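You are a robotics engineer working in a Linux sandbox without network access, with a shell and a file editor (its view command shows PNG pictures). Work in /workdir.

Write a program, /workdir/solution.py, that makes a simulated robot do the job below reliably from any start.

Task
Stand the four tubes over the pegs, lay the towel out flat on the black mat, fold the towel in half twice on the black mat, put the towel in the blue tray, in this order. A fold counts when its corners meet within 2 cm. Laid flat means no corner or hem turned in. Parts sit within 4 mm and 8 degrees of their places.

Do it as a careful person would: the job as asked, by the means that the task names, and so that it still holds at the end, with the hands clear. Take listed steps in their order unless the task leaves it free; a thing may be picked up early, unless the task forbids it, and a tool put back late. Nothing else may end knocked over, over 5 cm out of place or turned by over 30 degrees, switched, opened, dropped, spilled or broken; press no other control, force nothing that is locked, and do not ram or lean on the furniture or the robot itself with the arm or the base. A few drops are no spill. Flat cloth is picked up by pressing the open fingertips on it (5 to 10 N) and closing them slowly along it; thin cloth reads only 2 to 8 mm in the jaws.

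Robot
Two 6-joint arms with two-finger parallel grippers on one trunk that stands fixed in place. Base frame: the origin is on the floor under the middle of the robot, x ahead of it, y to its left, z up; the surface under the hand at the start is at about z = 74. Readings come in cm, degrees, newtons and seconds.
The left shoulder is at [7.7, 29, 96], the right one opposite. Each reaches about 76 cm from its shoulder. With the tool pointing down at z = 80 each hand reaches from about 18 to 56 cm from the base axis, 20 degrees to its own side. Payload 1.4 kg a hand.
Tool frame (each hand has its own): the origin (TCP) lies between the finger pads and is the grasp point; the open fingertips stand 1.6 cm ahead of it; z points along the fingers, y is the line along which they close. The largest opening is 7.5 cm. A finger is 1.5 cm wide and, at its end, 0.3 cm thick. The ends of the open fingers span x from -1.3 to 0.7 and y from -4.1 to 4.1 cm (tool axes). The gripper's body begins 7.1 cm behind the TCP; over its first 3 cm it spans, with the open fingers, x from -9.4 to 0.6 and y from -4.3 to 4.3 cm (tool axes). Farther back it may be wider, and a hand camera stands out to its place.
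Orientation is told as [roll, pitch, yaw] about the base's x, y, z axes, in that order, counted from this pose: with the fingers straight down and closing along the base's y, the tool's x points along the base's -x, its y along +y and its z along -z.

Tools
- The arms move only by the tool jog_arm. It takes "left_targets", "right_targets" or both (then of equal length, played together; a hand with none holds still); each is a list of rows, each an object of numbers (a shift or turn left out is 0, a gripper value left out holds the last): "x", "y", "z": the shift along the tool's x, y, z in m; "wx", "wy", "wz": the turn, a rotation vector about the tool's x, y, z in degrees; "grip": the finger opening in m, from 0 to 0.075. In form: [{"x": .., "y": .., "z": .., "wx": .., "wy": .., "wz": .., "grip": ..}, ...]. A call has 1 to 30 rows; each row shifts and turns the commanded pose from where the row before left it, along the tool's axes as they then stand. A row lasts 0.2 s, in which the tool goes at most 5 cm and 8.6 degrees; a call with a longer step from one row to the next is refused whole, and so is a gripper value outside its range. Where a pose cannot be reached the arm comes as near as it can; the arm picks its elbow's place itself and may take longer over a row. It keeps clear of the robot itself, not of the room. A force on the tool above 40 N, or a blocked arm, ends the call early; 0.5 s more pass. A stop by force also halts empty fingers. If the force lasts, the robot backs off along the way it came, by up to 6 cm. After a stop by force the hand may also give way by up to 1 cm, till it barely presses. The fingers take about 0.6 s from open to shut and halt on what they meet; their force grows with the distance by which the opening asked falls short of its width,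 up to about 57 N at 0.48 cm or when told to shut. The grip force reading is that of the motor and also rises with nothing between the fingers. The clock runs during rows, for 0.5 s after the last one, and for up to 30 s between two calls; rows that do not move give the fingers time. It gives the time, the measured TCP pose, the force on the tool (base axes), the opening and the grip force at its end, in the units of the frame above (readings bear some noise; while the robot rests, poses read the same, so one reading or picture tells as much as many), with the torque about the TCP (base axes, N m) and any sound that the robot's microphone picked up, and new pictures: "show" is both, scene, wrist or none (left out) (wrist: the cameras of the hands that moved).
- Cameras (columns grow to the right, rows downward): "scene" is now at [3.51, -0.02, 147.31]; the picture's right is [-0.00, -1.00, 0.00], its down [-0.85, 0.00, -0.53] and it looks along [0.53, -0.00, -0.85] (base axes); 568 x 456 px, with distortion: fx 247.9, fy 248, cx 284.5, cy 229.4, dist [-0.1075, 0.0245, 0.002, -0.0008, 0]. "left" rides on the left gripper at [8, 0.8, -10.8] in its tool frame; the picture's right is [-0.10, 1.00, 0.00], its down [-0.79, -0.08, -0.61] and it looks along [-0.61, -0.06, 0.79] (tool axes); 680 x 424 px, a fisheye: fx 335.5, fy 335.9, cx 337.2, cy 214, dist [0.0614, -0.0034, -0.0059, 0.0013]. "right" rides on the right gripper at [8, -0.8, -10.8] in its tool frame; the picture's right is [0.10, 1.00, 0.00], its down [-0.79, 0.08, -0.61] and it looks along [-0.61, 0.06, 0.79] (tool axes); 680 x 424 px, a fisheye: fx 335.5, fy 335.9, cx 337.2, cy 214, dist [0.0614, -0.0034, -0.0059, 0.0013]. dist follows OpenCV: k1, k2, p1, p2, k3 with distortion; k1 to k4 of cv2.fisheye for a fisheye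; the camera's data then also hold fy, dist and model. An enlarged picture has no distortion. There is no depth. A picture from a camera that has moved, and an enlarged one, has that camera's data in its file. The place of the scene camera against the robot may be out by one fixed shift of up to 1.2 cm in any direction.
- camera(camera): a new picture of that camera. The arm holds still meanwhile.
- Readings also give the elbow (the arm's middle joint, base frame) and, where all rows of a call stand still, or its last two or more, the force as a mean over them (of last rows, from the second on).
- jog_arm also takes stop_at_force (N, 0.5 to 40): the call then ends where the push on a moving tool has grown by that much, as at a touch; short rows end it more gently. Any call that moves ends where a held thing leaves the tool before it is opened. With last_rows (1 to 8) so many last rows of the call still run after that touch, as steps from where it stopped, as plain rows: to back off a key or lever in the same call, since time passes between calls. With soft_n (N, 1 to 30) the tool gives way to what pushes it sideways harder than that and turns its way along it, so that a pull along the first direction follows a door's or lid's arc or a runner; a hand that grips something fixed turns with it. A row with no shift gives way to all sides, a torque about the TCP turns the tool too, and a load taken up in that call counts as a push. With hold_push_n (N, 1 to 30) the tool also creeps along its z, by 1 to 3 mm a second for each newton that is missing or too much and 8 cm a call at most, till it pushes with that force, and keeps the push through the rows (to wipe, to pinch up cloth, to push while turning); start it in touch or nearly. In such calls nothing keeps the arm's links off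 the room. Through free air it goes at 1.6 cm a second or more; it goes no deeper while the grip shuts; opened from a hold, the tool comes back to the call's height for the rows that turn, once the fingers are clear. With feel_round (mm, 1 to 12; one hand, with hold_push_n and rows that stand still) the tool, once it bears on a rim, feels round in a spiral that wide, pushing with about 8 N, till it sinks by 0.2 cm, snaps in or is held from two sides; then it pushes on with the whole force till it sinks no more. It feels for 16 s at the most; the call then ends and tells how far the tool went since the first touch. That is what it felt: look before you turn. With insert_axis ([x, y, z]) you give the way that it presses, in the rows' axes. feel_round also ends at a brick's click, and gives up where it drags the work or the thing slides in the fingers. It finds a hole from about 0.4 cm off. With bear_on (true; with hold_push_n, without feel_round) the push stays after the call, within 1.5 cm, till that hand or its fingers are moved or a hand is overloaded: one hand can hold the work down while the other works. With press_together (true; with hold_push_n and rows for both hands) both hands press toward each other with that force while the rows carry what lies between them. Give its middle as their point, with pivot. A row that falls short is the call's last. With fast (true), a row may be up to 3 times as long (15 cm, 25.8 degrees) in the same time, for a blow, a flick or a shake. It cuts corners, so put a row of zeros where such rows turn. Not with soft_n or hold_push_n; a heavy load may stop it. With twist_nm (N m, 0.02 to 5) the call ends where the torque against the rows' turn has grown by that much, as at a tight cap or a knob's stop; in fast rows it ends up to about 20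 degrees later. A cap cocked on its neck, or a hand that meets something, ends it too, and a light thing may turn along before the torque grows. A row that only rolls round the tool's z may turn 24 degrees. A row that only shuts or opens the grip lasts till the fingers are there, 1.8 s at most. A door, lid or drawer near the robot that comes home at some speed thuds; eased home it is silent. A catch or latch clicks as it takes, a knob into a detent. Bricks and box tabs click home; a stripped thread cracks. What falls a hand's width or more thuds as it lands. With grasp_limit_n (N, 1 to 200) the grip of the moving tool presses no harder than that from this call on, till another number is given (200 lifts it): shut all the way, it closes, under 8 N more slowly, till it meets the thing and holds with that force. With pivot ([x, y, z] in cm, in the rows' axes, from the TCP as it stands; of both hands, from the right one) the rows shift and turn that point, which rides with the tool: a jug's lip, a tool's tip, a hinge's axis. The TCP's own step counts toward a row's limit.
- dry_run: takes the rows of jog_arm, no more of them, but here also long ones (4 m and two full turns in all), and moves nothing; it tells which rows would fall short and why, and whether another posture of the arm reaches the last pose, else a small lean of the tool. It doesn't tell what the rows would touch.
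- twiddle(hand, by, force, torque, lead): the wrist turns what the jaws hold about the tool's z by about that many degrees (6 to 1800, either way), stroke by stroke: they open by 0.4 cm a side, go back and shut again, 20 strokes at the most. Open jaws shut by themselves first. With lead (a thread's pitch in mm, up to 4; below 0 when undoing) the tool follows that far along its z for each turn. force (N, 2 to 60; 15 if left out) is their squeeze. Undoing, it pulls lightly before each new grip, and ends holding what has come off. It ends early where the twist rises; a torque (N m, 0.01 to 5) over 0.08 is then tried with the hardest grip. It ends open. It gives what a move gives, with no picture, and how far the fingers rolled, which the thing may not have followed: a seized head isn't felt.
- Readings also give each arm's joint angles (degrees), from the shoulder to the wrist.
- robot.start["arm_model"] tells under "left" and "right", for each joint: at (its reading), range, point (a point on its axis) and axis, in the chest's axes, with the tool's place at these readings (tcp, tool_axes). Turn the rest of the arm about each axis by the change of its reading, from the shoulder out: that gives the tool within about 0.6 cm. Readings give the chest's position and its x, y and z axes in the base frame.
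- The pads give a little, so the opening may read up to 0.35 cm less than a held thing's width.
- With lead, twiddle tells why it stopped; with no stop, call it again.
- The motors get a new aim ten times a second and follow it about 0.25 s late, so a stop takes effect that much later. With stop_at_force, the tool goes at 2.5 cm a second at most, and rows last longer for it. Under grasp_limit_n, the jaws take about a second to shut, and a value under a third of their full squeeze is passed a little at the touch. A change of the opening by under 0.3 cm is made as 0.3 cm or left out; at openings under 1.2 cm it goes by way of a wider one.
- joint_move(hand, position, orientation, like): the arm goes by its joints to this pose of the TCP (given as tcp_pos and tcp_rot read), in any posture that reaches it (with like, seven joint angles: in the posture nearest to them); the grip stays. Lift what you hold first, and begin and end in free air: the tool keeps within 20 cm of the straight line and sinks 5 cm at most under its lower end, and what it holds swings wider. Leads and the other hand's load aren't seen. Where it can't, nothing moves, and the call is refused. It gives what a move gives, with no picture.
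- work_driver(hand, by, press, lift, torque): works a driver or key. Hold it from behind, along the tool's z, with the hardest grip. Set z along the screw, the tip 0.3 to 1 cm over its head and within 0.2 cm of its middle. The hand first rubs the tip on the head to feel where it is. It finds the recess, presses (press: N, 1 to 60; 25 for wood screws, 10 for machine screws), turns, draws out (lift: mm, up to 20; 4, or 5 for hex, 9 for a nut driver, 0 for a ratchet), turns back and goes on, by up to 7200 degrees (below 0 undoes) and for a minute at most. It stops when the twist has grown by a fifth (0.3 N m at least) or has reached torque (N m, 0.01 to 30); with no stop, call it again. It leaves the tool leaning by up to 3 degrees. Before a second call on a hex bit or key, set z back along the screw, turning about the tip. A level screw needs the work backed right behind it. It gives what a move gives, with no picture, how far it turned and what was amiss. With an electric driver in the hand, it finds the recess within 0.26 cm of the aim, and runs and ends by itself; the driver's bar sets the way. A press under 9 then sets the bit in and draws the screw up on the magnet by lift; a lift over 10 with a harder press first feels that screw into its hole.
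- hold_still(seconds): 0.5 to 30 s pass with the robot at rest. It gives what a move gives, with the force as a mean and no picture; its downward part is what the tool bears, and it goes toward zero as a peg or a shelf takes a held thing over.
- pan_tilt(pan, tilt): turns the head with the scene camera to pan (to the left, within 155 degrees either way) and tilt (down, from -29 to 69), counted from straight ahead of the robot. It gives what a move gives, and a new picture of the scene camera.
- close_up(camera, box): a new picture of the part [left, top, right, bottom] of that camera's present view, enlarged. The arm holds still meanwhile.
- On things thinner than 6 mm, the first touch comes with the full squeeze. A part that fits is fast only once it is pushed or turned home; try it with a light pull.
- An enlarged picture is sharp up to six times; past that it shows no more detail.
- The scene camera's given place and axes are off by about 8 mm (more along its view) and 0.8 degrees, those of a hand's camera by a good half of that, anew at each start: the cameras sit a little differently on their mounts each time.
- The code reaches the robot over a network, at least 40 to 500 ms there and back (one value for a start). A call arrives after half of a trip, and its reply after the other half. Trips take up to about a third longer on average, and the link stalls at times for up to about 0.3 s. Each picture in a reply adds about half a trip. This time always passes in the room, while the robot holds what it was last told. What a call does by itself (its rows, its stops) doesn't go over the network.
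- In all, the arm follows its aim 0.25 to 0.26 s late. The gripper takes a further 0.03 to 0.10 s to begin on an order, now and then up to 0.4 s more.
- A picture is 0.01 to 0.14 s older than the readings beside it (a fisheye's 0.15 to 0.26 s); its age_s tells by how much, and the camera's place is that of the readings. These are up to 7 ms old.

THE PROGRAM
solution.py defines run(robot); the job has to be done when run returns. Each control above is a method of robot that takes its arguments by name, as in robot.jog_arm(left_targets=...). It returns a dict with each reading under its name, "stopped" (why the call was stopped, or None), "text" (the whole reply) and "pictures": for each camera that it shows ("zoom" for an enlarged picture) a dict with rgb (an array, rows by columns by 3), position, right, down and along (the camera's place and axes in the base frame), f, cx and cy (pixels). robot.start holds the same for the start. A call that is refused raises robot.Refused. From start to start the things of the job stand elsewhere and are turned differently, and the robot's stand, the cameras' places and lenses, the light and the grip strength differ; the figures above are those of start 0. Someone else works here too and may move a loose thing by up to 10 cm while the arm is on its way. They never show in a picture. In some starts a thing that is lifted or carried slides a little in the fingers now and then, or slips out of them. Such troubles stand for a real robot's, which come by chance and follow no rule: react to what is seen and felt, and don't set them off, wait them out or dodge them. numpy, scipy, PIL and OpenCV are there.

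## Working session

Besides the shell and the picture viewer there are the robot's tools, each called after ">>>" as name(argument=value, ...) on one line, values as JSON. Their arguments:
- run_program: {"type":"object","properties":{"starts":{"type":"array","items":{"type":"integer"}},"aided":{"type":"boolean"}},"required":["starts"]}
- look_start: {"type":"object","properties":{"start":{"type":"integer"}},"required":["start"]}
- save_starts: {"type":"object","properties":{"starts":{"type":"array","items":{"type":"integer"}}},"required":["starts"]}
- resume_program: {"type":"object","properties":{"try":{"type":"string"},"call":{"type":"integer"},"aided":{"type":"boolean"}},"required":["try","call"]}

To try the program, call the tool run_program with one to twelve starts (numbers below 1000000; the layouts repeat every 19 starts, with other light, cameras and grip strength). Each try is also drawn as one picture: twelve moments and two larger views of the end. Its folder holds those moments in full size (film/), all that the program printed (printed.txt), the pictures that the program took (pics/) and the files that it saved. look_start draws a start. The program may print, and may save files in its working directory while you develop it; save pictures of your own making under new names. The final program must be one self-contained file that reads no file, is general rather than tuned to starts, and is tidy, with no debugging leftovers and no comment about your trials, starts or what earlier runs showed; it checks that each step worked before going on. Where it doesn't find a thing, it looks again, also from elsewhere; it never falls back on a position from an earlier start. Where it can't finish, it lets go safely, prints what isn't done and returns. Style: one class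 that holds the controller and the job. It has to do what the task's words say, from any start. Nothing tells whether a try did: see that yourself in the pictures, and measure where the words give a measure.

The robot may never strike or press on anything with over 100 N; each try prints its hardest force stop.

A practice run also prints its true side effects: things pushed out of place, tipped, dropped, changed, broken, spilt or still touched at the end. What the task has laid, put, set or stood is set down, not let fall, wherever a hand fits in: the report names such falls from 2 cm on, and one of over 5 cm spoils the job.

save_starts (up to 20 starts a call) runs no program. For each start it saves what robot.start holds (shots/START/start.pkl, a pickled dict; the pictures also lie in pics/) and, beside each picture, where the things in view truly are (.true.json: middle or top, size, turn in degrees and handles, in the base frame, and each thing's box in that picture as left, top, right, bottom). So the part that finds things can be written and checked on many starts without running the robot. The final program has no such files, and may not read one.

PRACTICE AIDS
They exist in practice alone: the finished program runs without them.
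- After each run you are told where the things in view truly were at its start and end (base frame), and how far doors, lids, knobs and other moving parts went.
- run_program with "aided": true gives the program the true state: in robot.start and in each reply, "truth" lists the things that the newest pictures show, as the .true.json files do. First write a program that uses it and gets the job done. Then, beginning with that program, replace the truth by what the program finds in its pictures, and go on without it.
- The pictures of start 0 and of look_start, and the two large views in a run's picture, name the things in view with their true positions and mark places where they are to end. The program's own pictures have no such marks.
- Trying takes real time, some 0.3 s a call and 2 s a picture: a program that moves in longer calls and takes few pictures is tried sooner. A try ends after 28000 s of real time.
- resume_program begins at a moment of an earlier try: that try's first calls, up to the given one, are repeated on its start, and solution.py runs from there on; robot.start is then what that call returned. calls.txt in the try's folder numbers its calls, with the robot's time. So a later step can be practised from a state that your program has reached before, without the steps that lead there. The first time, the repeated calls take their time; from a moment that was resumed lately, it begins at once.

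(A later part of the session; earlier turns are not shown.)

```bash
cd /workdir; for n in 120 125 130 133 135 136 137 138 139 140 141 142 143 144 145 146 147 148 149; do c=$(ls -d runs/${n}_* 2>/dev/null | wc -l); [ $c -gt 0 ] && echo "$n starts=$c $(for r in runs/${n}_*; do tail -n 40 $r/log.txt 2>/dev/null | grep -oE '^\[[0-9]+ t=[0-9.]+ rt=[0-9]+' | tail -1 | sed -E 's/.*t=([0-9]+)\.[0-9]* rt=([0-9]+)/\1:\2/'; done | tr '\n' ' ')"; done; cat src/d_cam.py | sed -n 1,220p
```

```text
120 starts=1 525:93 
125 starts=1 463:104 
130 starts=12 969:2267 831:1937 1174:2614 1080:2377 1261:2746 1212:2551 1441:2999 135:216 869:1963 1151:2493 1252:2592 919:2054 
133 starts=1 525:163 
135 starts=1 492:69 
136 starts=1 480:68 
137 starts=1 527:119 
138 starts=1 460:29 
139 starts=1 532:141 
140 starts=1 527:125 
141 starts=12 1368:2132 1368:1896 1304:1924 1408:2209 1392:2091 1087:1875 1422:2055 1207:2027 1177:1896 1277:2184 1085:1516 1649:2497 
142 starts=1 
143 starts=1 
144 starts=1 760:75 
145 starts=1 871:174 
146 starts=1 869:211 
147 starts=12 1348:2321 1188:1883 1409:2435 1352:2280 1680:2916 1353:2303 1636:2702 1499:2564 1347:2277 1100:1971 166:270 1355:2424 
148 starts=12 2511:5105 928:1183 1761:2999 1294:1669 1187:1545 2567:4928 807:1119 1653:2897 1161:1445 891:1104 2306:4614 2360:4181 
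149 starts=12 2023:4527 2073:4704 2088:4408 2153:4209 1735:3802 1994:4652 2047:4199 2009:4227 2034:4218 2021:4039 2150:4415 2079:4629 
    # ------------------------------------------------------------------- cameras

    def look(self, camera, box=None):
        """A new picture, whole or of a box, with the camera's calibrated place."""
        if box is None:
            picture = self.call("camera", camera=camera)["pictures"][camera]
        else:
            picture = self.call("close_up", camera=camera, box=[int(v) for v in box])["pictures"]["zoom"]
        told = (np.array(picture["position"]), np.column_stack([picture[k] for k in ("right", "down", "along")]))
        view = dict(picture, camera=camera, told=told, joints=None if camera == "scene" else self.joints(camera))
        view["place"] = self.camera_place(view, self.scene_error if camera == "scene" else self.arm_error[camera])
        if camera not in self.gains:
            self.gains[camera] = GREY / self.own_grey(view)
        gains = self.gains[camera]
        view["rgb"] = np.minimum(picture["rgb"] * gains, 255 * gains.min()).astype(np.float32)  # glare stays white
        return view

    def own_grey(self, view):
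        """The colour that dark grey has in a whole picture: the robot's plate, or for a hand's camera the mat."""
        a, b, _, d = PLATE_TOP if view["camera"] == "scene" else self.mat_corners()
        u, v = self.every(*[np.linspace(0.15, 0.85, 30)] * 2)
        pixels = self.project(view, a + np.outer(u, b - a) + np.outer(v, d - a)).astype(int)
        columns, rows = pixels[((pixels >= 0) & (pixels < view["rgb"].shape[1::-1])).all(1)].T
        colours = cv2.blur(view["rgb"].astype(np.float32), (5, 5))[rows, columns] + 1
        return np.median(colours / colours[:, 1:2], axis=0) * np.median(colours[:, 1])

    def camera_place(self, view, error):
        p, frame = view["told"]
        if view["camera"] != "scene":
            read, read_frame = self.chain(view["camera"], view["joints"])[0]
            true, true_frame = self.true_pose(view["camera"], view["joints"], error)
            shift = true_frame @ read_frame.T
            p, frame = true + shift @ (p - read), shift @ frame
        return p + frame @ error[-6:-3], frame @ self.turn(error[-3:])

    @staticmethod
    def project(view, points):
        """Pixels of points."""
        local = (np.asarray(points, float) - view["place"][0]) @ view["place"][1]
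        x, y, z = np.moveaxis(local, -1, 0)
        k, model = view.get("dist"), view.get("model")
        if model == "fisheye":
            r = np.hypot(x, y) + 1e-9
            angle = np.arctan2(r, z)
            scale = angle * np.polyval([*k[::-1], 1], angle ** 2) / r
            x, y = x * scale, y * scale
        else:
            x, y = x / np.maximum(z, 1e-3), y / np.maximum(z, 1e-3)
        if model == "radial":
            r2 = x * x + y * y
            scale = np.polyval([k[4], k[1], k[0], 1], r2)
            x, y = (x * scale + 2 * k[2] * x * y + k[3] * (r2 + 2 * x * x),
                    y * scale + k[2] * (r2 + 2 * y * y) + 2 * k[3] * x * y)
        return np.stack([view["cx"] + view["f"] * x, view["cy"] + view.get("fy", view["f"]) * y], -1)

    def rays(self, view, pixels):
        """Directions of pixels, in the camera's own axes."""
        flat = np.asarray(pixels, float).reshape(-1, 1, 2)
        matrix = np.array([[view["f"], 0, view["cx"]], [0, view.get("fy", view["f"]), view["cy"]], [0, 0, 1.0]])
        undo = cv2.fisheye.undistortPoints if view.get("model") == "fisheye" else cv2.undistortPoints
        xy = undo(flat, matrix, np.array(view.get("dist", np.zeros(5)), float)).reshape(np.shape(pixels))
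        return self.unit(np.concatenate([xy, np.ones_like(xy[..., :1])], -1))

    def at_height(self, view, pixels, z):
        """The points at the height z that pixels show."""
        p, frame = view["place"]
        d = self.rays(view, pixels) @ frame.T
        return p + d * ((z - p[2]) / np.minimum(d[..., 2], -1e-3))[..., None]

    def close_look(self, view, points):
        """An enlarged picture, from the camera of a whole view, that takes in the points."""
        height, width = view["rgb"].shape[:2]
        pixels = self.project(view, points)
        middle = (pixels.min(0) + pixels.max(0)) / 2
        half = np.maximum(np.ptp(pixels, axis=0) / 2, 30)
        low, high = np.maximum(middle - half, 0), np.minimum(middle + half, [width, height])
        return self.look(view["camera"], [*low, *high])

    @staticmethod
    def tints(rgb, blur=1.0):
        """Brightness, and the log ratios of green to red and of green to blue."""
        r, g, b = np.moveaxis(cv2.GaussianBlur(np.maximum(rgb, 0), (0, 0), blur) + 4, -1, 0)
        return g, np.log(g / r), np.log(g / b)

    def table_and_grey(self, rgb):
        light, over_red, over_blue = self.tints(rgb)
        green = over_red + over_blue
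        table = (green > 0.24) & (over_red > 0.1) & (over_blue > 0.02)
        grey = (np.abs(green) < 0.16) & (np.abs(over_red - over_blue) < 0.3) & (light < 2.1 * GREY)
        return ndimage.binary_opening(table), ndimage.binary_opening(grey)

    def table_top(self, view):
        """Where a picture shows the table's green, and all that lies within its outline."""
        table = self.largest(self.table_and_grey(view["rgb"])[0])
        within = np.zeros(table.shape, np.uint8)
        if table.any():
            cv2.fillConvexPoly(within, cv2.convexHull(np.argwhere(table)[:, ::-1].copy()), 1)
        return table, within > 0

    # --------------------------------------------------------------- calibration

    def mat_corners(self, mat=None, grow=0.0):
        x, y, yaw, depth, width = self.mat if mat is None else mat
        signs = np.array([[1, -1, 0], [1, 1, 0], [-1, 1, 0], [-1, -1, 0]])
        return [x, y, MAT_Z] + (signs * [depth + grow, width + grow, 0]) @ self.turn([0, 0, yaw]).T

    def find_mat(self, view):
        """The mat is the largest dark patch that the table's green surrounds."""
        dark = self.table_and_grey(view["rgb"])[1] & self.table_top(view)[1]
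        patch = self.largest(ndimage.binary_opening(dark, iterations=4))
        if patch.sum() < 2000:
            return None
        points = self.at_height(view, np.argwhere(patch)[:, ::-1], MAT_Z)[:, :2].astype(np.float32)
        (x, y), size, yaw = cv2.minAreaRect(points)
        quarters = int(round(yaw / 90))
        return np.array([x, y, yaw - 90 * quarters, *np.roll(size, quarters) / 2])

    @staticmethod
    def largest(mask):
        labels, count = ndimage.label(mask)
        return labels == 1 + np.argmax(np.bincount(labels.ravel())[1:]) if count else mask

    def mat_edges(self, view):
        """Rays to the mat's edges in a picture, as a list of (edge's number, rays)."""
        table, grey = self.table_and_grey(view["rgb"])
        green = self.tints(view["rgb"])[0]
        slope = np.stack([cv2.Sobel(green, cv2.CV_32F, 1, 0), cv2.Sobel(green, cv2.CV_32F, 0, 1)], -1) / 8
        steep = np.linalg.norm(slope, axis=-1)
        usable = np.pad(np.ones(np.subtract(steep.shape, 14), np.uint8), 7)
        if view.get("model") == "fisheye":
            cv2.fillPoly(usable, [OWN_HAND], 0)
        rows, columns = np.nonzero(usable & (steep > 2))
        across = np.round(5 * self.unit(slope[rows, columns])).astype(int)
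        between = table[rows + across[:, 1], columns + across[:, 0]] & grey[rows - across[:, 1], columns - across[:, 0]]
        rows, columns = rows[between], columns[between]
        if len(rows) < 50:
            return []
        pixels, out, here = np.c_[columns, rows], self.unit(slope[rows, columns]), steep[rows, columns]
        before, after = (ndimage.map_coordinates(steep, (pixels + s * out).T[::-1], order=1) for s in (-1, 1))
        crest = (here > before) & (here >= after)
        pixels = (pixels + out * (0.5 * (before - after) / (before - 2 * here + after - 1e-6))[:, None])[crest]
        rays, outer = self.rays(view, pixels), self.rays(view, pixels + out[crest])
        corners = (self.mat_corners() - view["place"][0]) @ view["place"][1]
        inward = self.unit(np.cross(np.roll(corners, -1, 0), corners))
        within = (rays @ inward.T > -0.17).all(1)
        found, dice = [], np.random.default_rng(0)
        for edge, normal in enumerate(inward):
            mine = rays[within & (np.abs(rays @ normal) < 0.17) & (self.unit(outer - rays) @ normal < -0.85)]
            if len(mine) < 40:
                continue
            planes = self.unit(np.cross(*mine[dice.integers(len(mine), size=(2, 150))]))
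            hits = (np.abs(planes @ mine.T) * view["f"] < 0.7) & (np.abs(planes @ normal) > 0.98)[:, None]
            mine = mine[hits[hits.sum(1).argmax()]]
            if len(mine) >= 40:
                _, along, plane = np.linalg.svd(mine, full_matrices=False)[2]
                ends = mine[np.argsort(mine @ along)[[len(mine) // 8, -len(mine) // 8]]]
                found.append((edge, ends - np.outer(ends @ plane, plane)))
        return found

    def sight_mat(self, view):
        edges = self.mat_edges(view)
        self.sightings.append(({k: view[k] for k in ("camera", "told", "joints")}, edges))
        return len(edges)

    def adjust(self):
        """Fit the mat and the errors of arms and cameras to all sightings of the mat's edges."""
        size = len(ARM_DOUBT)
        doubt = np.r_[ARM_DOUBT, ARM_DOUBT, SCENE_DOUBT]

        def split(x):
            return {"left": x[:size], "right": x[size:2 * size], "scene": x[2 * size:-5]}, x[-5:]

        def misses(x):
            errors, mat = split(x)
            corners, out = self.mat_corners(mat), []
            for view, edges in self.sightings:
                p, frame = self.camera_place(view, errors[view["camera"]])
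                sides = np.roll(corners, -1, 0) - corners
                facing = np.cross(sides, p - corners)[:, 2:] < 0  # there the mat's foot is seen
                normals = self.unit(np.cross(corners - facing * UP * (MAT_Z - TABLE_Z) - p, sides)) @ frame
                noise = 0.0005 if view["camera"] == "scene" else 0.004
                out += [rays @ normals[edge] / noise for edge, rays in edges]
            out = np.concatenate(out)
            return np.r_[out / (1 + (out / 3) ** 2) ** 0.25, x[:-5] / doubt, (mat - self.mat) / 5]

        start = np.r_[self.arm_error["left"], self.arm_error["right"], self.scene_error, self.mat]
        errors, self.mat = split(least_squares(misses, start, method="lm", ftol=1e-4).x)
        self.scene_error = errors.pop("scene")
        self.arm_error = errors

    def calibrate(self):
        """Show the mat to every camera from several postures and fit the robot's errors to it."""
        for hand in HANDS:
            self.take_over(hand, self.joints_for(hand, self.parked(hand)))
        for pan in (0, 10, -10):
            self.call("pan_tilt", pan=pan, tilt=58)
            self.call("hold_still", seconds=0.5)
            self.overview = self.look("scene")
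            self.mat = self.find_mat(self.overview)
            if self.mat is not None:
                break
        else:
            raise Unfinished("the mat was not found")
        self.sight_mat(self.close_look(self.overview, self.mat_corners(grow=3)))
        for hand, side in zip(HANDS, (1, -1)):
            for dx, dy, z, heading, lean, tip in CALIBRATION:
                p = np.array([max(self.mat[0] + dx, 24), self.mat[1] + side * dy, TABLE_Z + z])
                pose = p, self.axes(-side * heading, lean, -side * tip)
                if self.room(hand, pose) > 0.7:
                    with contextlib.suppress(Blocked):
                        self.sweep({hand: pose}, grip=7.5)
                        self.call("hold_still", seconds=0.5)
                        self.sight_mat(self.look(hand))
            self.park(hand)
        self.adjust()
        self.overview["place"] = self.camera_place(self.overview, self.scene_error)
        green = np.argwhere(self.table_top(self.overview)[0])[:, ::-1]
        self.wall = np.percentile(self.at_height(self.overview, green, TABLE_Z)[:, 1], 99.8)
        self.rims = self.mat[1] + self.mat[4]
```

```bash
cd /workdir; cat src/e_tubes_see.py src/f_tubes.py; cat dev/sub.py; cat /tmp/smoke.py
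```

```text
    # ------------------------------------------------------------ seeing the tubes

    def hull(self, view, profile, foot, axis=UP):
        """Pixels on the rings (height, radius) of a round thing."""
        ring = self.level(np.arange(0, 360, 10)) @ Rotation.align_vectors([axis], [UP])[0].as_matrix().T
        return self.project(view, (foot + profile[:, :1, None] * axis + profile[:, 1:, None] * ring).reshape(-1, 3))

    def amber(self, view):
        """How much more amber than blue each pixel is."""
        _, over_red, over_blue = self.tints(view["rgb"])
        return over_blue - over_red

    def fit_round(self, view, shade, profile, foot, axis, doubt):
        """Fit a round thing to the edges at which a shade falls off: its foot, its axis and how much of it was seen.

        doubt tells how far off its position and its two tilts may be.
        """
        square = Rotation.align_vectors([axis], [UP])[0].as_matrix()

        def placed(x):
            return foot + x[:3], square @ self.turn([*x[3:], 0]) @ UP

        per_cm, x = view["f"] / self.length(foot - view["place"][0]), np.zeros(5)
        colours = np.sqrt(np.moveaxis(cv2.GaussianBlur(view["rgb"], (0, 0), 1), -1, 0) / GREY)
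        for reach in (1.2, 0.6, 0.3, 0.15, 0.1):
            pixels = self.hull(view, profile, *placed(x))
            order = cv2.convexHull(pixels.astype(np.float32), returnPoints=False).ravel()
            sides = np.diff(pixels[np.r_[order, order[0]]], axis=0)
            way = np.r_[0, np.cumsum(self.length(sides))]
            side, part = np.divmod(np.interp(np.arange(100) / 100 * way[-1], way, np.arange(len(way))), 1)
            side = side.astype(int)
            out = self.unit(sides[side]) @ [[0, -1], [1, 0]]

            def rim(x):
                corners = self.hull(view, profile, *placed(x))[order]
                return corners[side] + part[:, None] * (np.roll(corners, -1, 0) - corners)[side]

            steps = np.arange(-reach, reach, 0.02) * per_cm
            lines = rim(x)[:, None] + steps[:, None] * out[:, None]
            values = [ndimage.map_coordinates(image, lines.T[::-1], order=1, cval=np.nan).T for image in (shade, *colours)]
            fall, *changes = np.nan_to_num(-ndimage.gaussian_filter1d(values, 1.5, order=1, mode="nearest"))
            if reach < 0.5:
                fall = np.linalg.norm(changes, axis=0) * np.linspace(0.7, 1.3, len(steps))
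            edges, seen = lines[np.arange(100), fall.argmax(1)], fall.max(1) > min(0.025, 0.6 * np.median(fall.max(1)))

            def misses(x):
                miss = ((rim(x) - edges) * out).sum(1)[seen] / per_cm / (reach / 4)
                return np.r_[0.25 * miss / (1 + miss ** 2) ** 0.35, x / doubt]

            x = least_squares(misses, x, method="lm", ftol=1e-4).x
        return *placed(x), np.mean(seen & (np.abs(((rim(x) - edges) * out).sum(1)) < 0.04 * per_cm))

    def fit_tube(self, view, foot, axis=UP, doubt=(1, 1, 0.01, 0.01, 0.01)):
        """Foot, axis and share seen of a tube that is near the given place, or None if there is none."""
        amber = self.amber(view)
        foot, axis, seen = self.fit_round(view, np.clip(amber, 0, 1.3), TUBE, foot, axis, doubt)
        return (foot, axis, seen) if self.share(view, amber > 0.6, foot + np.outer(range(1, 7), axis)) > 0.3 else None

    def fit_peg(self, view, foot, doubt=(1, 1, 0.01, 0.01, 0.01), reach=0.0):
        """The foot of a free peg that is near the given place, sought that far around; None if there is none."""
        blue = -self.amber(view)
        shifts = np.stack(self.every(*[np.arange(-reach, reach + 0.1, 0.2)] * 2, [0]), -1)
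        body = (np.linspace(0.2, 3.3, 6)[:, None, None] * UP + 0.6 * self.level(np.arange(0, 360, 60))).reshape(-1, 3)
        foot = foot + shifts[np.argmax(self.share(view, blue > 0.5, foot + shifts[:, None] + body) - 0.03 * self.length(shifts))]
        foot = self.fit_round(view, np.clip(blue, -0.2, 1), PEG, foot, UP, doubt)[0]
        return foot if self.share(view, blue > 0.5, foot + np.outer([1.3, 2, 2.6, 3.2], UP)) > 0.45 else None

    def find_pegs(self, view):
        """The feet of the four pegs, told from the drainer's white base; none if that is not seen."""
        light, over_red, over_blue = self.tints(view["rgb"])
        table, around = self.table_top(view)
        bright = min(1.3 * np.median(light[table]), 0.93 * light.max())
        white = (light > bright) & (np.abs(over_red) < 0.1) & (np.abs(over_blue) < 0.17)
        base = self.largest(ndimage.binary_opening(white & around, iterations=2))
        if not base.any():
            return []
        points = self.at_height(view, np.argwhere(base)[:, ::-1], BASE_Z - 0.4)[:, :2].astype(np.float32)
        middle, size, yaw = cv2.minAreaRect(points)
        if not 10 < min(size) <= max(size) < 14.5:
            return []
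        return list([*middle, BASE_Z] + PEG_SPACING / np.sqrt(2) * self.level(yaw + np.arange(45, 360, 90)))

    def share(self, view, mask, points):
        """Which share of sets of points a mask covers."""
        pixels = np.moveaxis(self.project(view, points), -1, 0)[::-1]
        return ndimage.map_coordinates(mask.astype(np.float32), pixels, order=1).mean(-1)

    def see_tubes(self):
        """A new look at the bench: how many pegs are covered, the free ones, and the tubes that stand on the table.

        All of them are kept clear of from then on.
        """
        x, y = self.every(np.arange(17, 82, 0.3), self.mat[1] - np.arange(8, 47, 0.3))
        grid = np.c_[x, y, np.full(len(x), TABLE_Z)]
        view = self.close_look(self.overview, np.r_[grid, grid + 8 * UP])
        amber, (_, over_red, over_blue) = self.amber(view), self.tints(view["rgb"])
        brown = ndimage.binary_closing((over_red < -0.22) & (amber > 0.7), iterations=2)
        glass = np.where(brown, 1, np.where(amber > 0.12, 0.45, -1))
        inner = (np.arange(0.8, 6, 1)[:, None, None] * UP + 0.7 * self.level(np.arange(0, 360, 60))).reshape(-1, 3)
        free, tubes, obstacles = [], [], []

        def explain(foot):
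            foot = (self.fit_tube(view, foot) or [foot])[0]
            hull = cv2.convexHull(self.hull(view, TUBE + [0, 0.15], foot).astype(np.int32))
            cv2.fillConvexPoly(glass, hull, 0.4)
            obstacles.append((*foot[:2], TUBE[0, 1], foot[2] + TUBE[-1, 0]))
            return foot

        for spot in self.find_pegs(view):
            foot = self.fit_peg(view, spot)
            if foot is not None:
                free.append(foot)
                obstacles.append((*foot[:2], PEG[0, 1], BASE_Z + PEG[-1, 0]))
            elif self.share(view, brown, spot + inner[6:]) > 0.5:
                explain(spot)
        covered = len(obstacles) - len(free)
        grid = grid[self.share(view, brown, grid[:, None] + 2 * UP) * self.share(view, self.table_top(view)[1], grid[:, None]) > 0]
        for _ in range(4 if free and len(grid) else 0):
            beyond = self.share(view, glass, grid[:, None] + np.outer([-2.8, 9.3], UP))
            score = self.share(view, glass, grid[:, None] + inner) - 0.05 * beyond
            if score.max() > 0.56:
                tubes.append(explain(grid[score.argmax()]))
        if covered == 4 or free and tubes:
            self.obstacles = obstacles
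        return dict(covered=covered, pegs=free, tubes=tubes)

    # ---------------------------------------------------------- handling the tubes

    def tube_grip(self, hand, tube, peg):
        """How to hold a tube so that there is room both where it stands and at its peg.

        Gives a cost, how high the tube is gripped, and the tool's axes at both places.
        """
        height, lean, heading = np.meshgrid((3.8, 4.5, 5.2), range(-30, 61, 5), range(-120, 121, 10), indexing="ij")
        frames, costs = self.axes(heading, lean), []
        for foot in (tube, peg):
            bearing, low = self.bearing(hand, foot), foot + height[..., None] * UP
            room = np.minimum(self.room(hand, (low, frames)), self.room(hand, (low + 6 * UP + 0.5 * self.level(bearing), frames)))
            costs.append(0.1 * np.abs(heading - bearing) + 0.15 * np.abs(lean - 25) + 3 * height + 20 * np.maximum(ROOM - room, 0))
        total = costs[0].min(-1) + costs[1].min(-1)
        best = np.unravel_index(total.argmin(), total.shape)
        return total[best], height[best][0], *(frames[best][cost[best].argmin()] for cost in costs)

    def wrist_look(self, hand, foot, height):
        """An enlarged picture, from the hand, of what stands that high on a point."""
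        return self.close_look(self.look(hand), foot + np.stack(self.every((-2.5, 2.5), (-2.5, 2.5), (-0.5, height)), -1))

    def holds_tube(self, hand):
        return abs(self.now[hand + "_width"] - 2 * TUBE[0, 1]) < 0.5

    def held_tube(self, hand):
        """Foot and axis of the tube in the hand."""
        p, frame = self.pose(hand)
        return p + frame @ self.tube[0], frame @ self.tube[1]

    def note_tube(self, hand, foot, axis):
        p, frame = self.pose(hand)
        self.tube = (foot - p) @ frame, axis @ frame

    def review_tube(self, hand, view):
        """See how the tube sits in the fingers now: it may have slid or swung."""
        (p, frame), (foot, axis), fits = self.pose(hand), self.tube, []
        for slid, swung in ((0, 0), (1.2, 0), (2.4, 0), (-1.2, 0), (0, 13), (0, 26), (0, -13), (0, -26)):
            axes = frame @ self.about(1, swung)
            fit = self.fit_tube(view, p + axes @ (foot - slid * axis), axes @ axis, (0.3, 0.3, 1, 2, 2))
            if fit is not None:
                fits.append((fit[2] - 0.04 * bool(slid) - 0.08 * bool(swung), *fit[:2]))
        if fits:
            self.note_tube(hand, *max(fits, key=lambda fit: fit[0])[1:])

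    def upright(self, foot, frame):
        """The pose, near the given axes, that stands the held tube on a point."""
        frame = Rotation.align_vectors([UP], [frame @ self.tube[1]])[0].as_matrix() @ frame
        return foot - frame @ self.tube[0], frame

    def take_tube(self, hand, foot, height, frame):
        """Look at a tube from the hand and grip it; True if it is then held."""
        self.sweep({hand: (foot + 15 * UP, frame)}, grip=5)
        self.move(hand, (foot + 11 * UP, frame))
        fit = self.fit_tube(self.wrist_look(hand, foot, 7), foot, doubt=(0.5, 0.5, 0.5, 0.01, 0.01))
        if fit is None or fit[2] < 0.2:
            return False
        for above, step in ((9, 2), (height, 1.2)):
            self.move(hand, (fit[0] + above * UP, frame), step=step)
            self.settle(hand)
        self.grip({hand: 0})
        self.note_tube(hand, fit[0], UP)
        self.tube[0][1] = 0
        return self.holds_tube(hand)

    def carry_tube(self, hand, foot, frame):
        """Lift the held tube over all that stands on the table and bring it above a point."""
        top = max(obstacle[3] for obstacle in self.obstacles) + 3.5
        self.move(hand, self.upright(np.r_[self.held_tube(hand)[0][:2], top], self.aim(hand)[1]), step=2)
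        self.sweep({hand: self.upright(np.r_[foot[:2], top], frame)})
        self.call("hold_still", seconds=0.5)
        if not self.holds_tube(hand):
            raise Blocked("the tube slipped out of the fingers")
        self.review_tube(hand, self.wrist_look(hand, self.held_tube(hand)[0] - 2 * UP, 9))

    def seat_tube(self, hand, peg, frame):
        """Line the held tube up with a peg and lower it; True if the peg is then well inside it."""
        lean = np.degrees(np.arcsin(-frame[2, 0]))
        in_sight = np.interp(lean, (40, 58), (6, 4.8)) * UP + np.interp(lean, (-25, 20), (4, 0)) * np.cross(frame[:, 1], UP)
        circling = 0.4 * self.level(np.arange(16) * 45) + np.linspace(2.8, 1.3, 16)[:, None] * UP
        for _ in range(3):
            self.move(hand, self.upright(peg + in_sight, frame), step=1.2)
            self.settle(hand, within=0.3)
            view = self.wrist_look(hand, peg, 14)
            peg = self.fit_peg(view, peg, (1, 1, 0.4, 0.01, 0.01), 2)
            if peg is None:
                return False
            self.review_tube(hand, view)
            aim = peg - PEG_BIAS * self.unit(peg - view["place"][0])
            self.move(hand, self.upright(aim + 4.5 * UP, frame), step=0.6)
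            self.settle(hand, within=0.15)
            self.move(hand, *(self.upright(aim + shift, frame) for shift in (2.8 * UP, *circling, UP, -0.5 * UP)), step=0.6)
            self.review_tube(hand, self.wrist_look(hand, peg, 9))
            off = self.held_tube(hand)[0] - peg
            if off[2] < 2.2 and self.length(off[:2]) < 1.2:
                return True
            self.move(hand, self.upright(peg + 5 * UP, frame), step=1.2)
        return False

    def leave_tube(self, hand):
        """Open the fingers and take them up off the tube."""
        p, frame = self.aim(hand)
        self.grip({hand: 4.2})
        self.move(hand, (p + 7 * UP, frame), step=1.5)
        self.tube = None

    def move_tube(self, hand, tube, peg, height, taking, setting):
        """Stand a tube over a peg, or, failing that, back where it was."""
        try:
            if self.take_tube(hand, tube, height, taking):
                self.carry_tube(hand, peg, setting)
                if self.seat_tube(hand, peg, setting):
                    self.leave_tube(hand)
        except Blocked as trouble:
            print("with a tube:", trouble)
        for _ in range(3):
            with contextlib.suppress(Blocked):
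                if self.holds_tube(hand):
                    self.carry_tube(hand, tube, taking)
                    self.move(hand, self.upright(tube + 2 * UP, taking), step=2)
                    self.move(hand, self.upright(tube - 0.5 * UP, taking), step=0.7)
                if self.tube is not None:
                    self.leave_tube(hand)
                return

    def draw_drainer(self, hand, peg, tubes):
        """Draw the drainer a little toward the arm by its nearest peg, but not into a tube."""
        _, height, frame, _ = self.tube_grip(hand, peg - 2 * UP, peg - 2 * UP)
        p = peg + (height - 2) * UP
        way = np.clip(self.length(peg - tubes).min() - 6.5, 0, 3.5) * self.level(self.bearing(hand, peg))
        self.sweep({hand: (p + 9 * UP, frame)}, grip=4.2)
        self.move(hand, (p + 4 * UP, frame), (p, frame), step=1.2)
        self.grip({hand: 0})
        self.move(hand, (p - way, frame), step=0.5)
        self.leave_tube(hand)

    def stand_tubes(self, hand="right"):
        """Put tubes on the pegs, the farthest peg first, till all four are seen to be covered."""
        self.squeeze([hand], 40)
        drawn = False
        for _ in range(14):
            try:
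                self.park(hand)
                bench = self.see_tubes()
                if bench["covered"] < 4 and not (bench["pegs"] and bench["tubes"]):
                    p, frame = self.parked(hand)
                    self.sweep({hand: (p - 12 * LEFT, frame)})
                    self.call("hold_still", seconds=0.5)
                    bench = self.see_tubes()
                if bench["covered"] == 4:
                    self.squeeze([hand], 200)
                    return
                if not (bench["pegs"] and bench["tubes"]):
                    continue
                pegs = sorted(bench["pegs"], key=lambda peg: self.length(peg - ARM_BASE[hand]))
                elbow = self.joints_for(hand, (pegs[-1] + 9 * UP, self.axes(self.bearing(hand, pegs[-1]), 55)))[2]
                if elbow < JOINT_LOW[2] + 6 and not drawn:
                    drawn = True
                    self.draw_drainer(hand, pegs[0], bench["tubes"])
                    continue
                grips = [(*self.tube_grip(hand, tube, pegs[-1]), tube) for tube in bench["tubes"]]
                _, *grip, tube = min(grips, key=lambda grip: grip[0] - 0.05 * grip[-1][0])
                self.move_tube(hand, tube, pegs[-1], *grip)
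            except Blocked as trouble:
                print("with the tubes:", trouble)
                with contextlib.suppress(Blocked):
                    self.leave_tube(hand)
        raise Unfinished("not all of the tubes stand over pegs")

def sub(f,a,b):
    s=open(f).read(); assert s.count(a)==1,(f,a,s.count(a)); open(f,'w').write(s.replace(a,b))
def method(f,name,new):
    s=open(f).read(); a=s.index(f'    def {name}(')
    if s[:a].endswith('    @staticmethod\n'): a-=len('    @staticmethod\n')
    import re
    m=re.search(r'\n\n    (def |@|# ---)',s[a+20:]); b=len(s) if not m else a+20+m.start()+2
    open(f,'w').write(s[:a]+new.strip('\n')+('\n\n' if new.strip() else '')+s[b:])
import sys; sys.path.insert(0,'/workdir/dev')
from off import *
src=open('dev/mixin.py').read()+open('dev/job.py').read(); exec(src)
os.makedirs('/tmp/smoke/148_start159',exist_ok=True); os.chdir('/tmp/smoke/148_start159')
D='/workdir/runs/147_start157/'
class F(Dev2):
    def joints(s,h): return s.goal[h]
    def call(s,*a,**k): s.now['t']+=1; return {}
    def send(s,aims,grips=None,*a,**k):
        for h,g in (grips or {}).items(): s.now[h+'_width']=max(np.atleast_1d(g)[-1],0.35)
    def look(s,camera,box=None):
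        n=s.pics.pop(0); v=view(D+'v/'+n+'.png'); s.last=n; s.now['truth']=v['truth']; print('look',camera,n); return v
    def see_tubes(s): return dict(covered=4)
    def say(s,*a): pass
    def lies_flat(s,*a): return True
    def lay_anew(s,*a): return True
j=F(R_()); d=pickle.load(open(D+'state_flat0.pkl','rb')); d.pop('P'); d.pop('round'); j.__dict__.update(d); j.rims=j.mat[1]+j.mat[4]
for k,r in ((0,-1),(1,0)):
    j.round=r
    j.pics=['0507_scene_z','0507_scene_z', '0507_scene_z', '0521_scene_z', '0523_scene_z', '0547_scene_z', '0594_scene_z', '0608_scene_z', '0617_scene', '0630_left', '0636_scene_z', '0636_scene_z', '0636_scene_z', '0636_scene_z']
    j.do_towel(); j.put_down(); print(j.done)
print(open('log.txt').read()[:7000])
```

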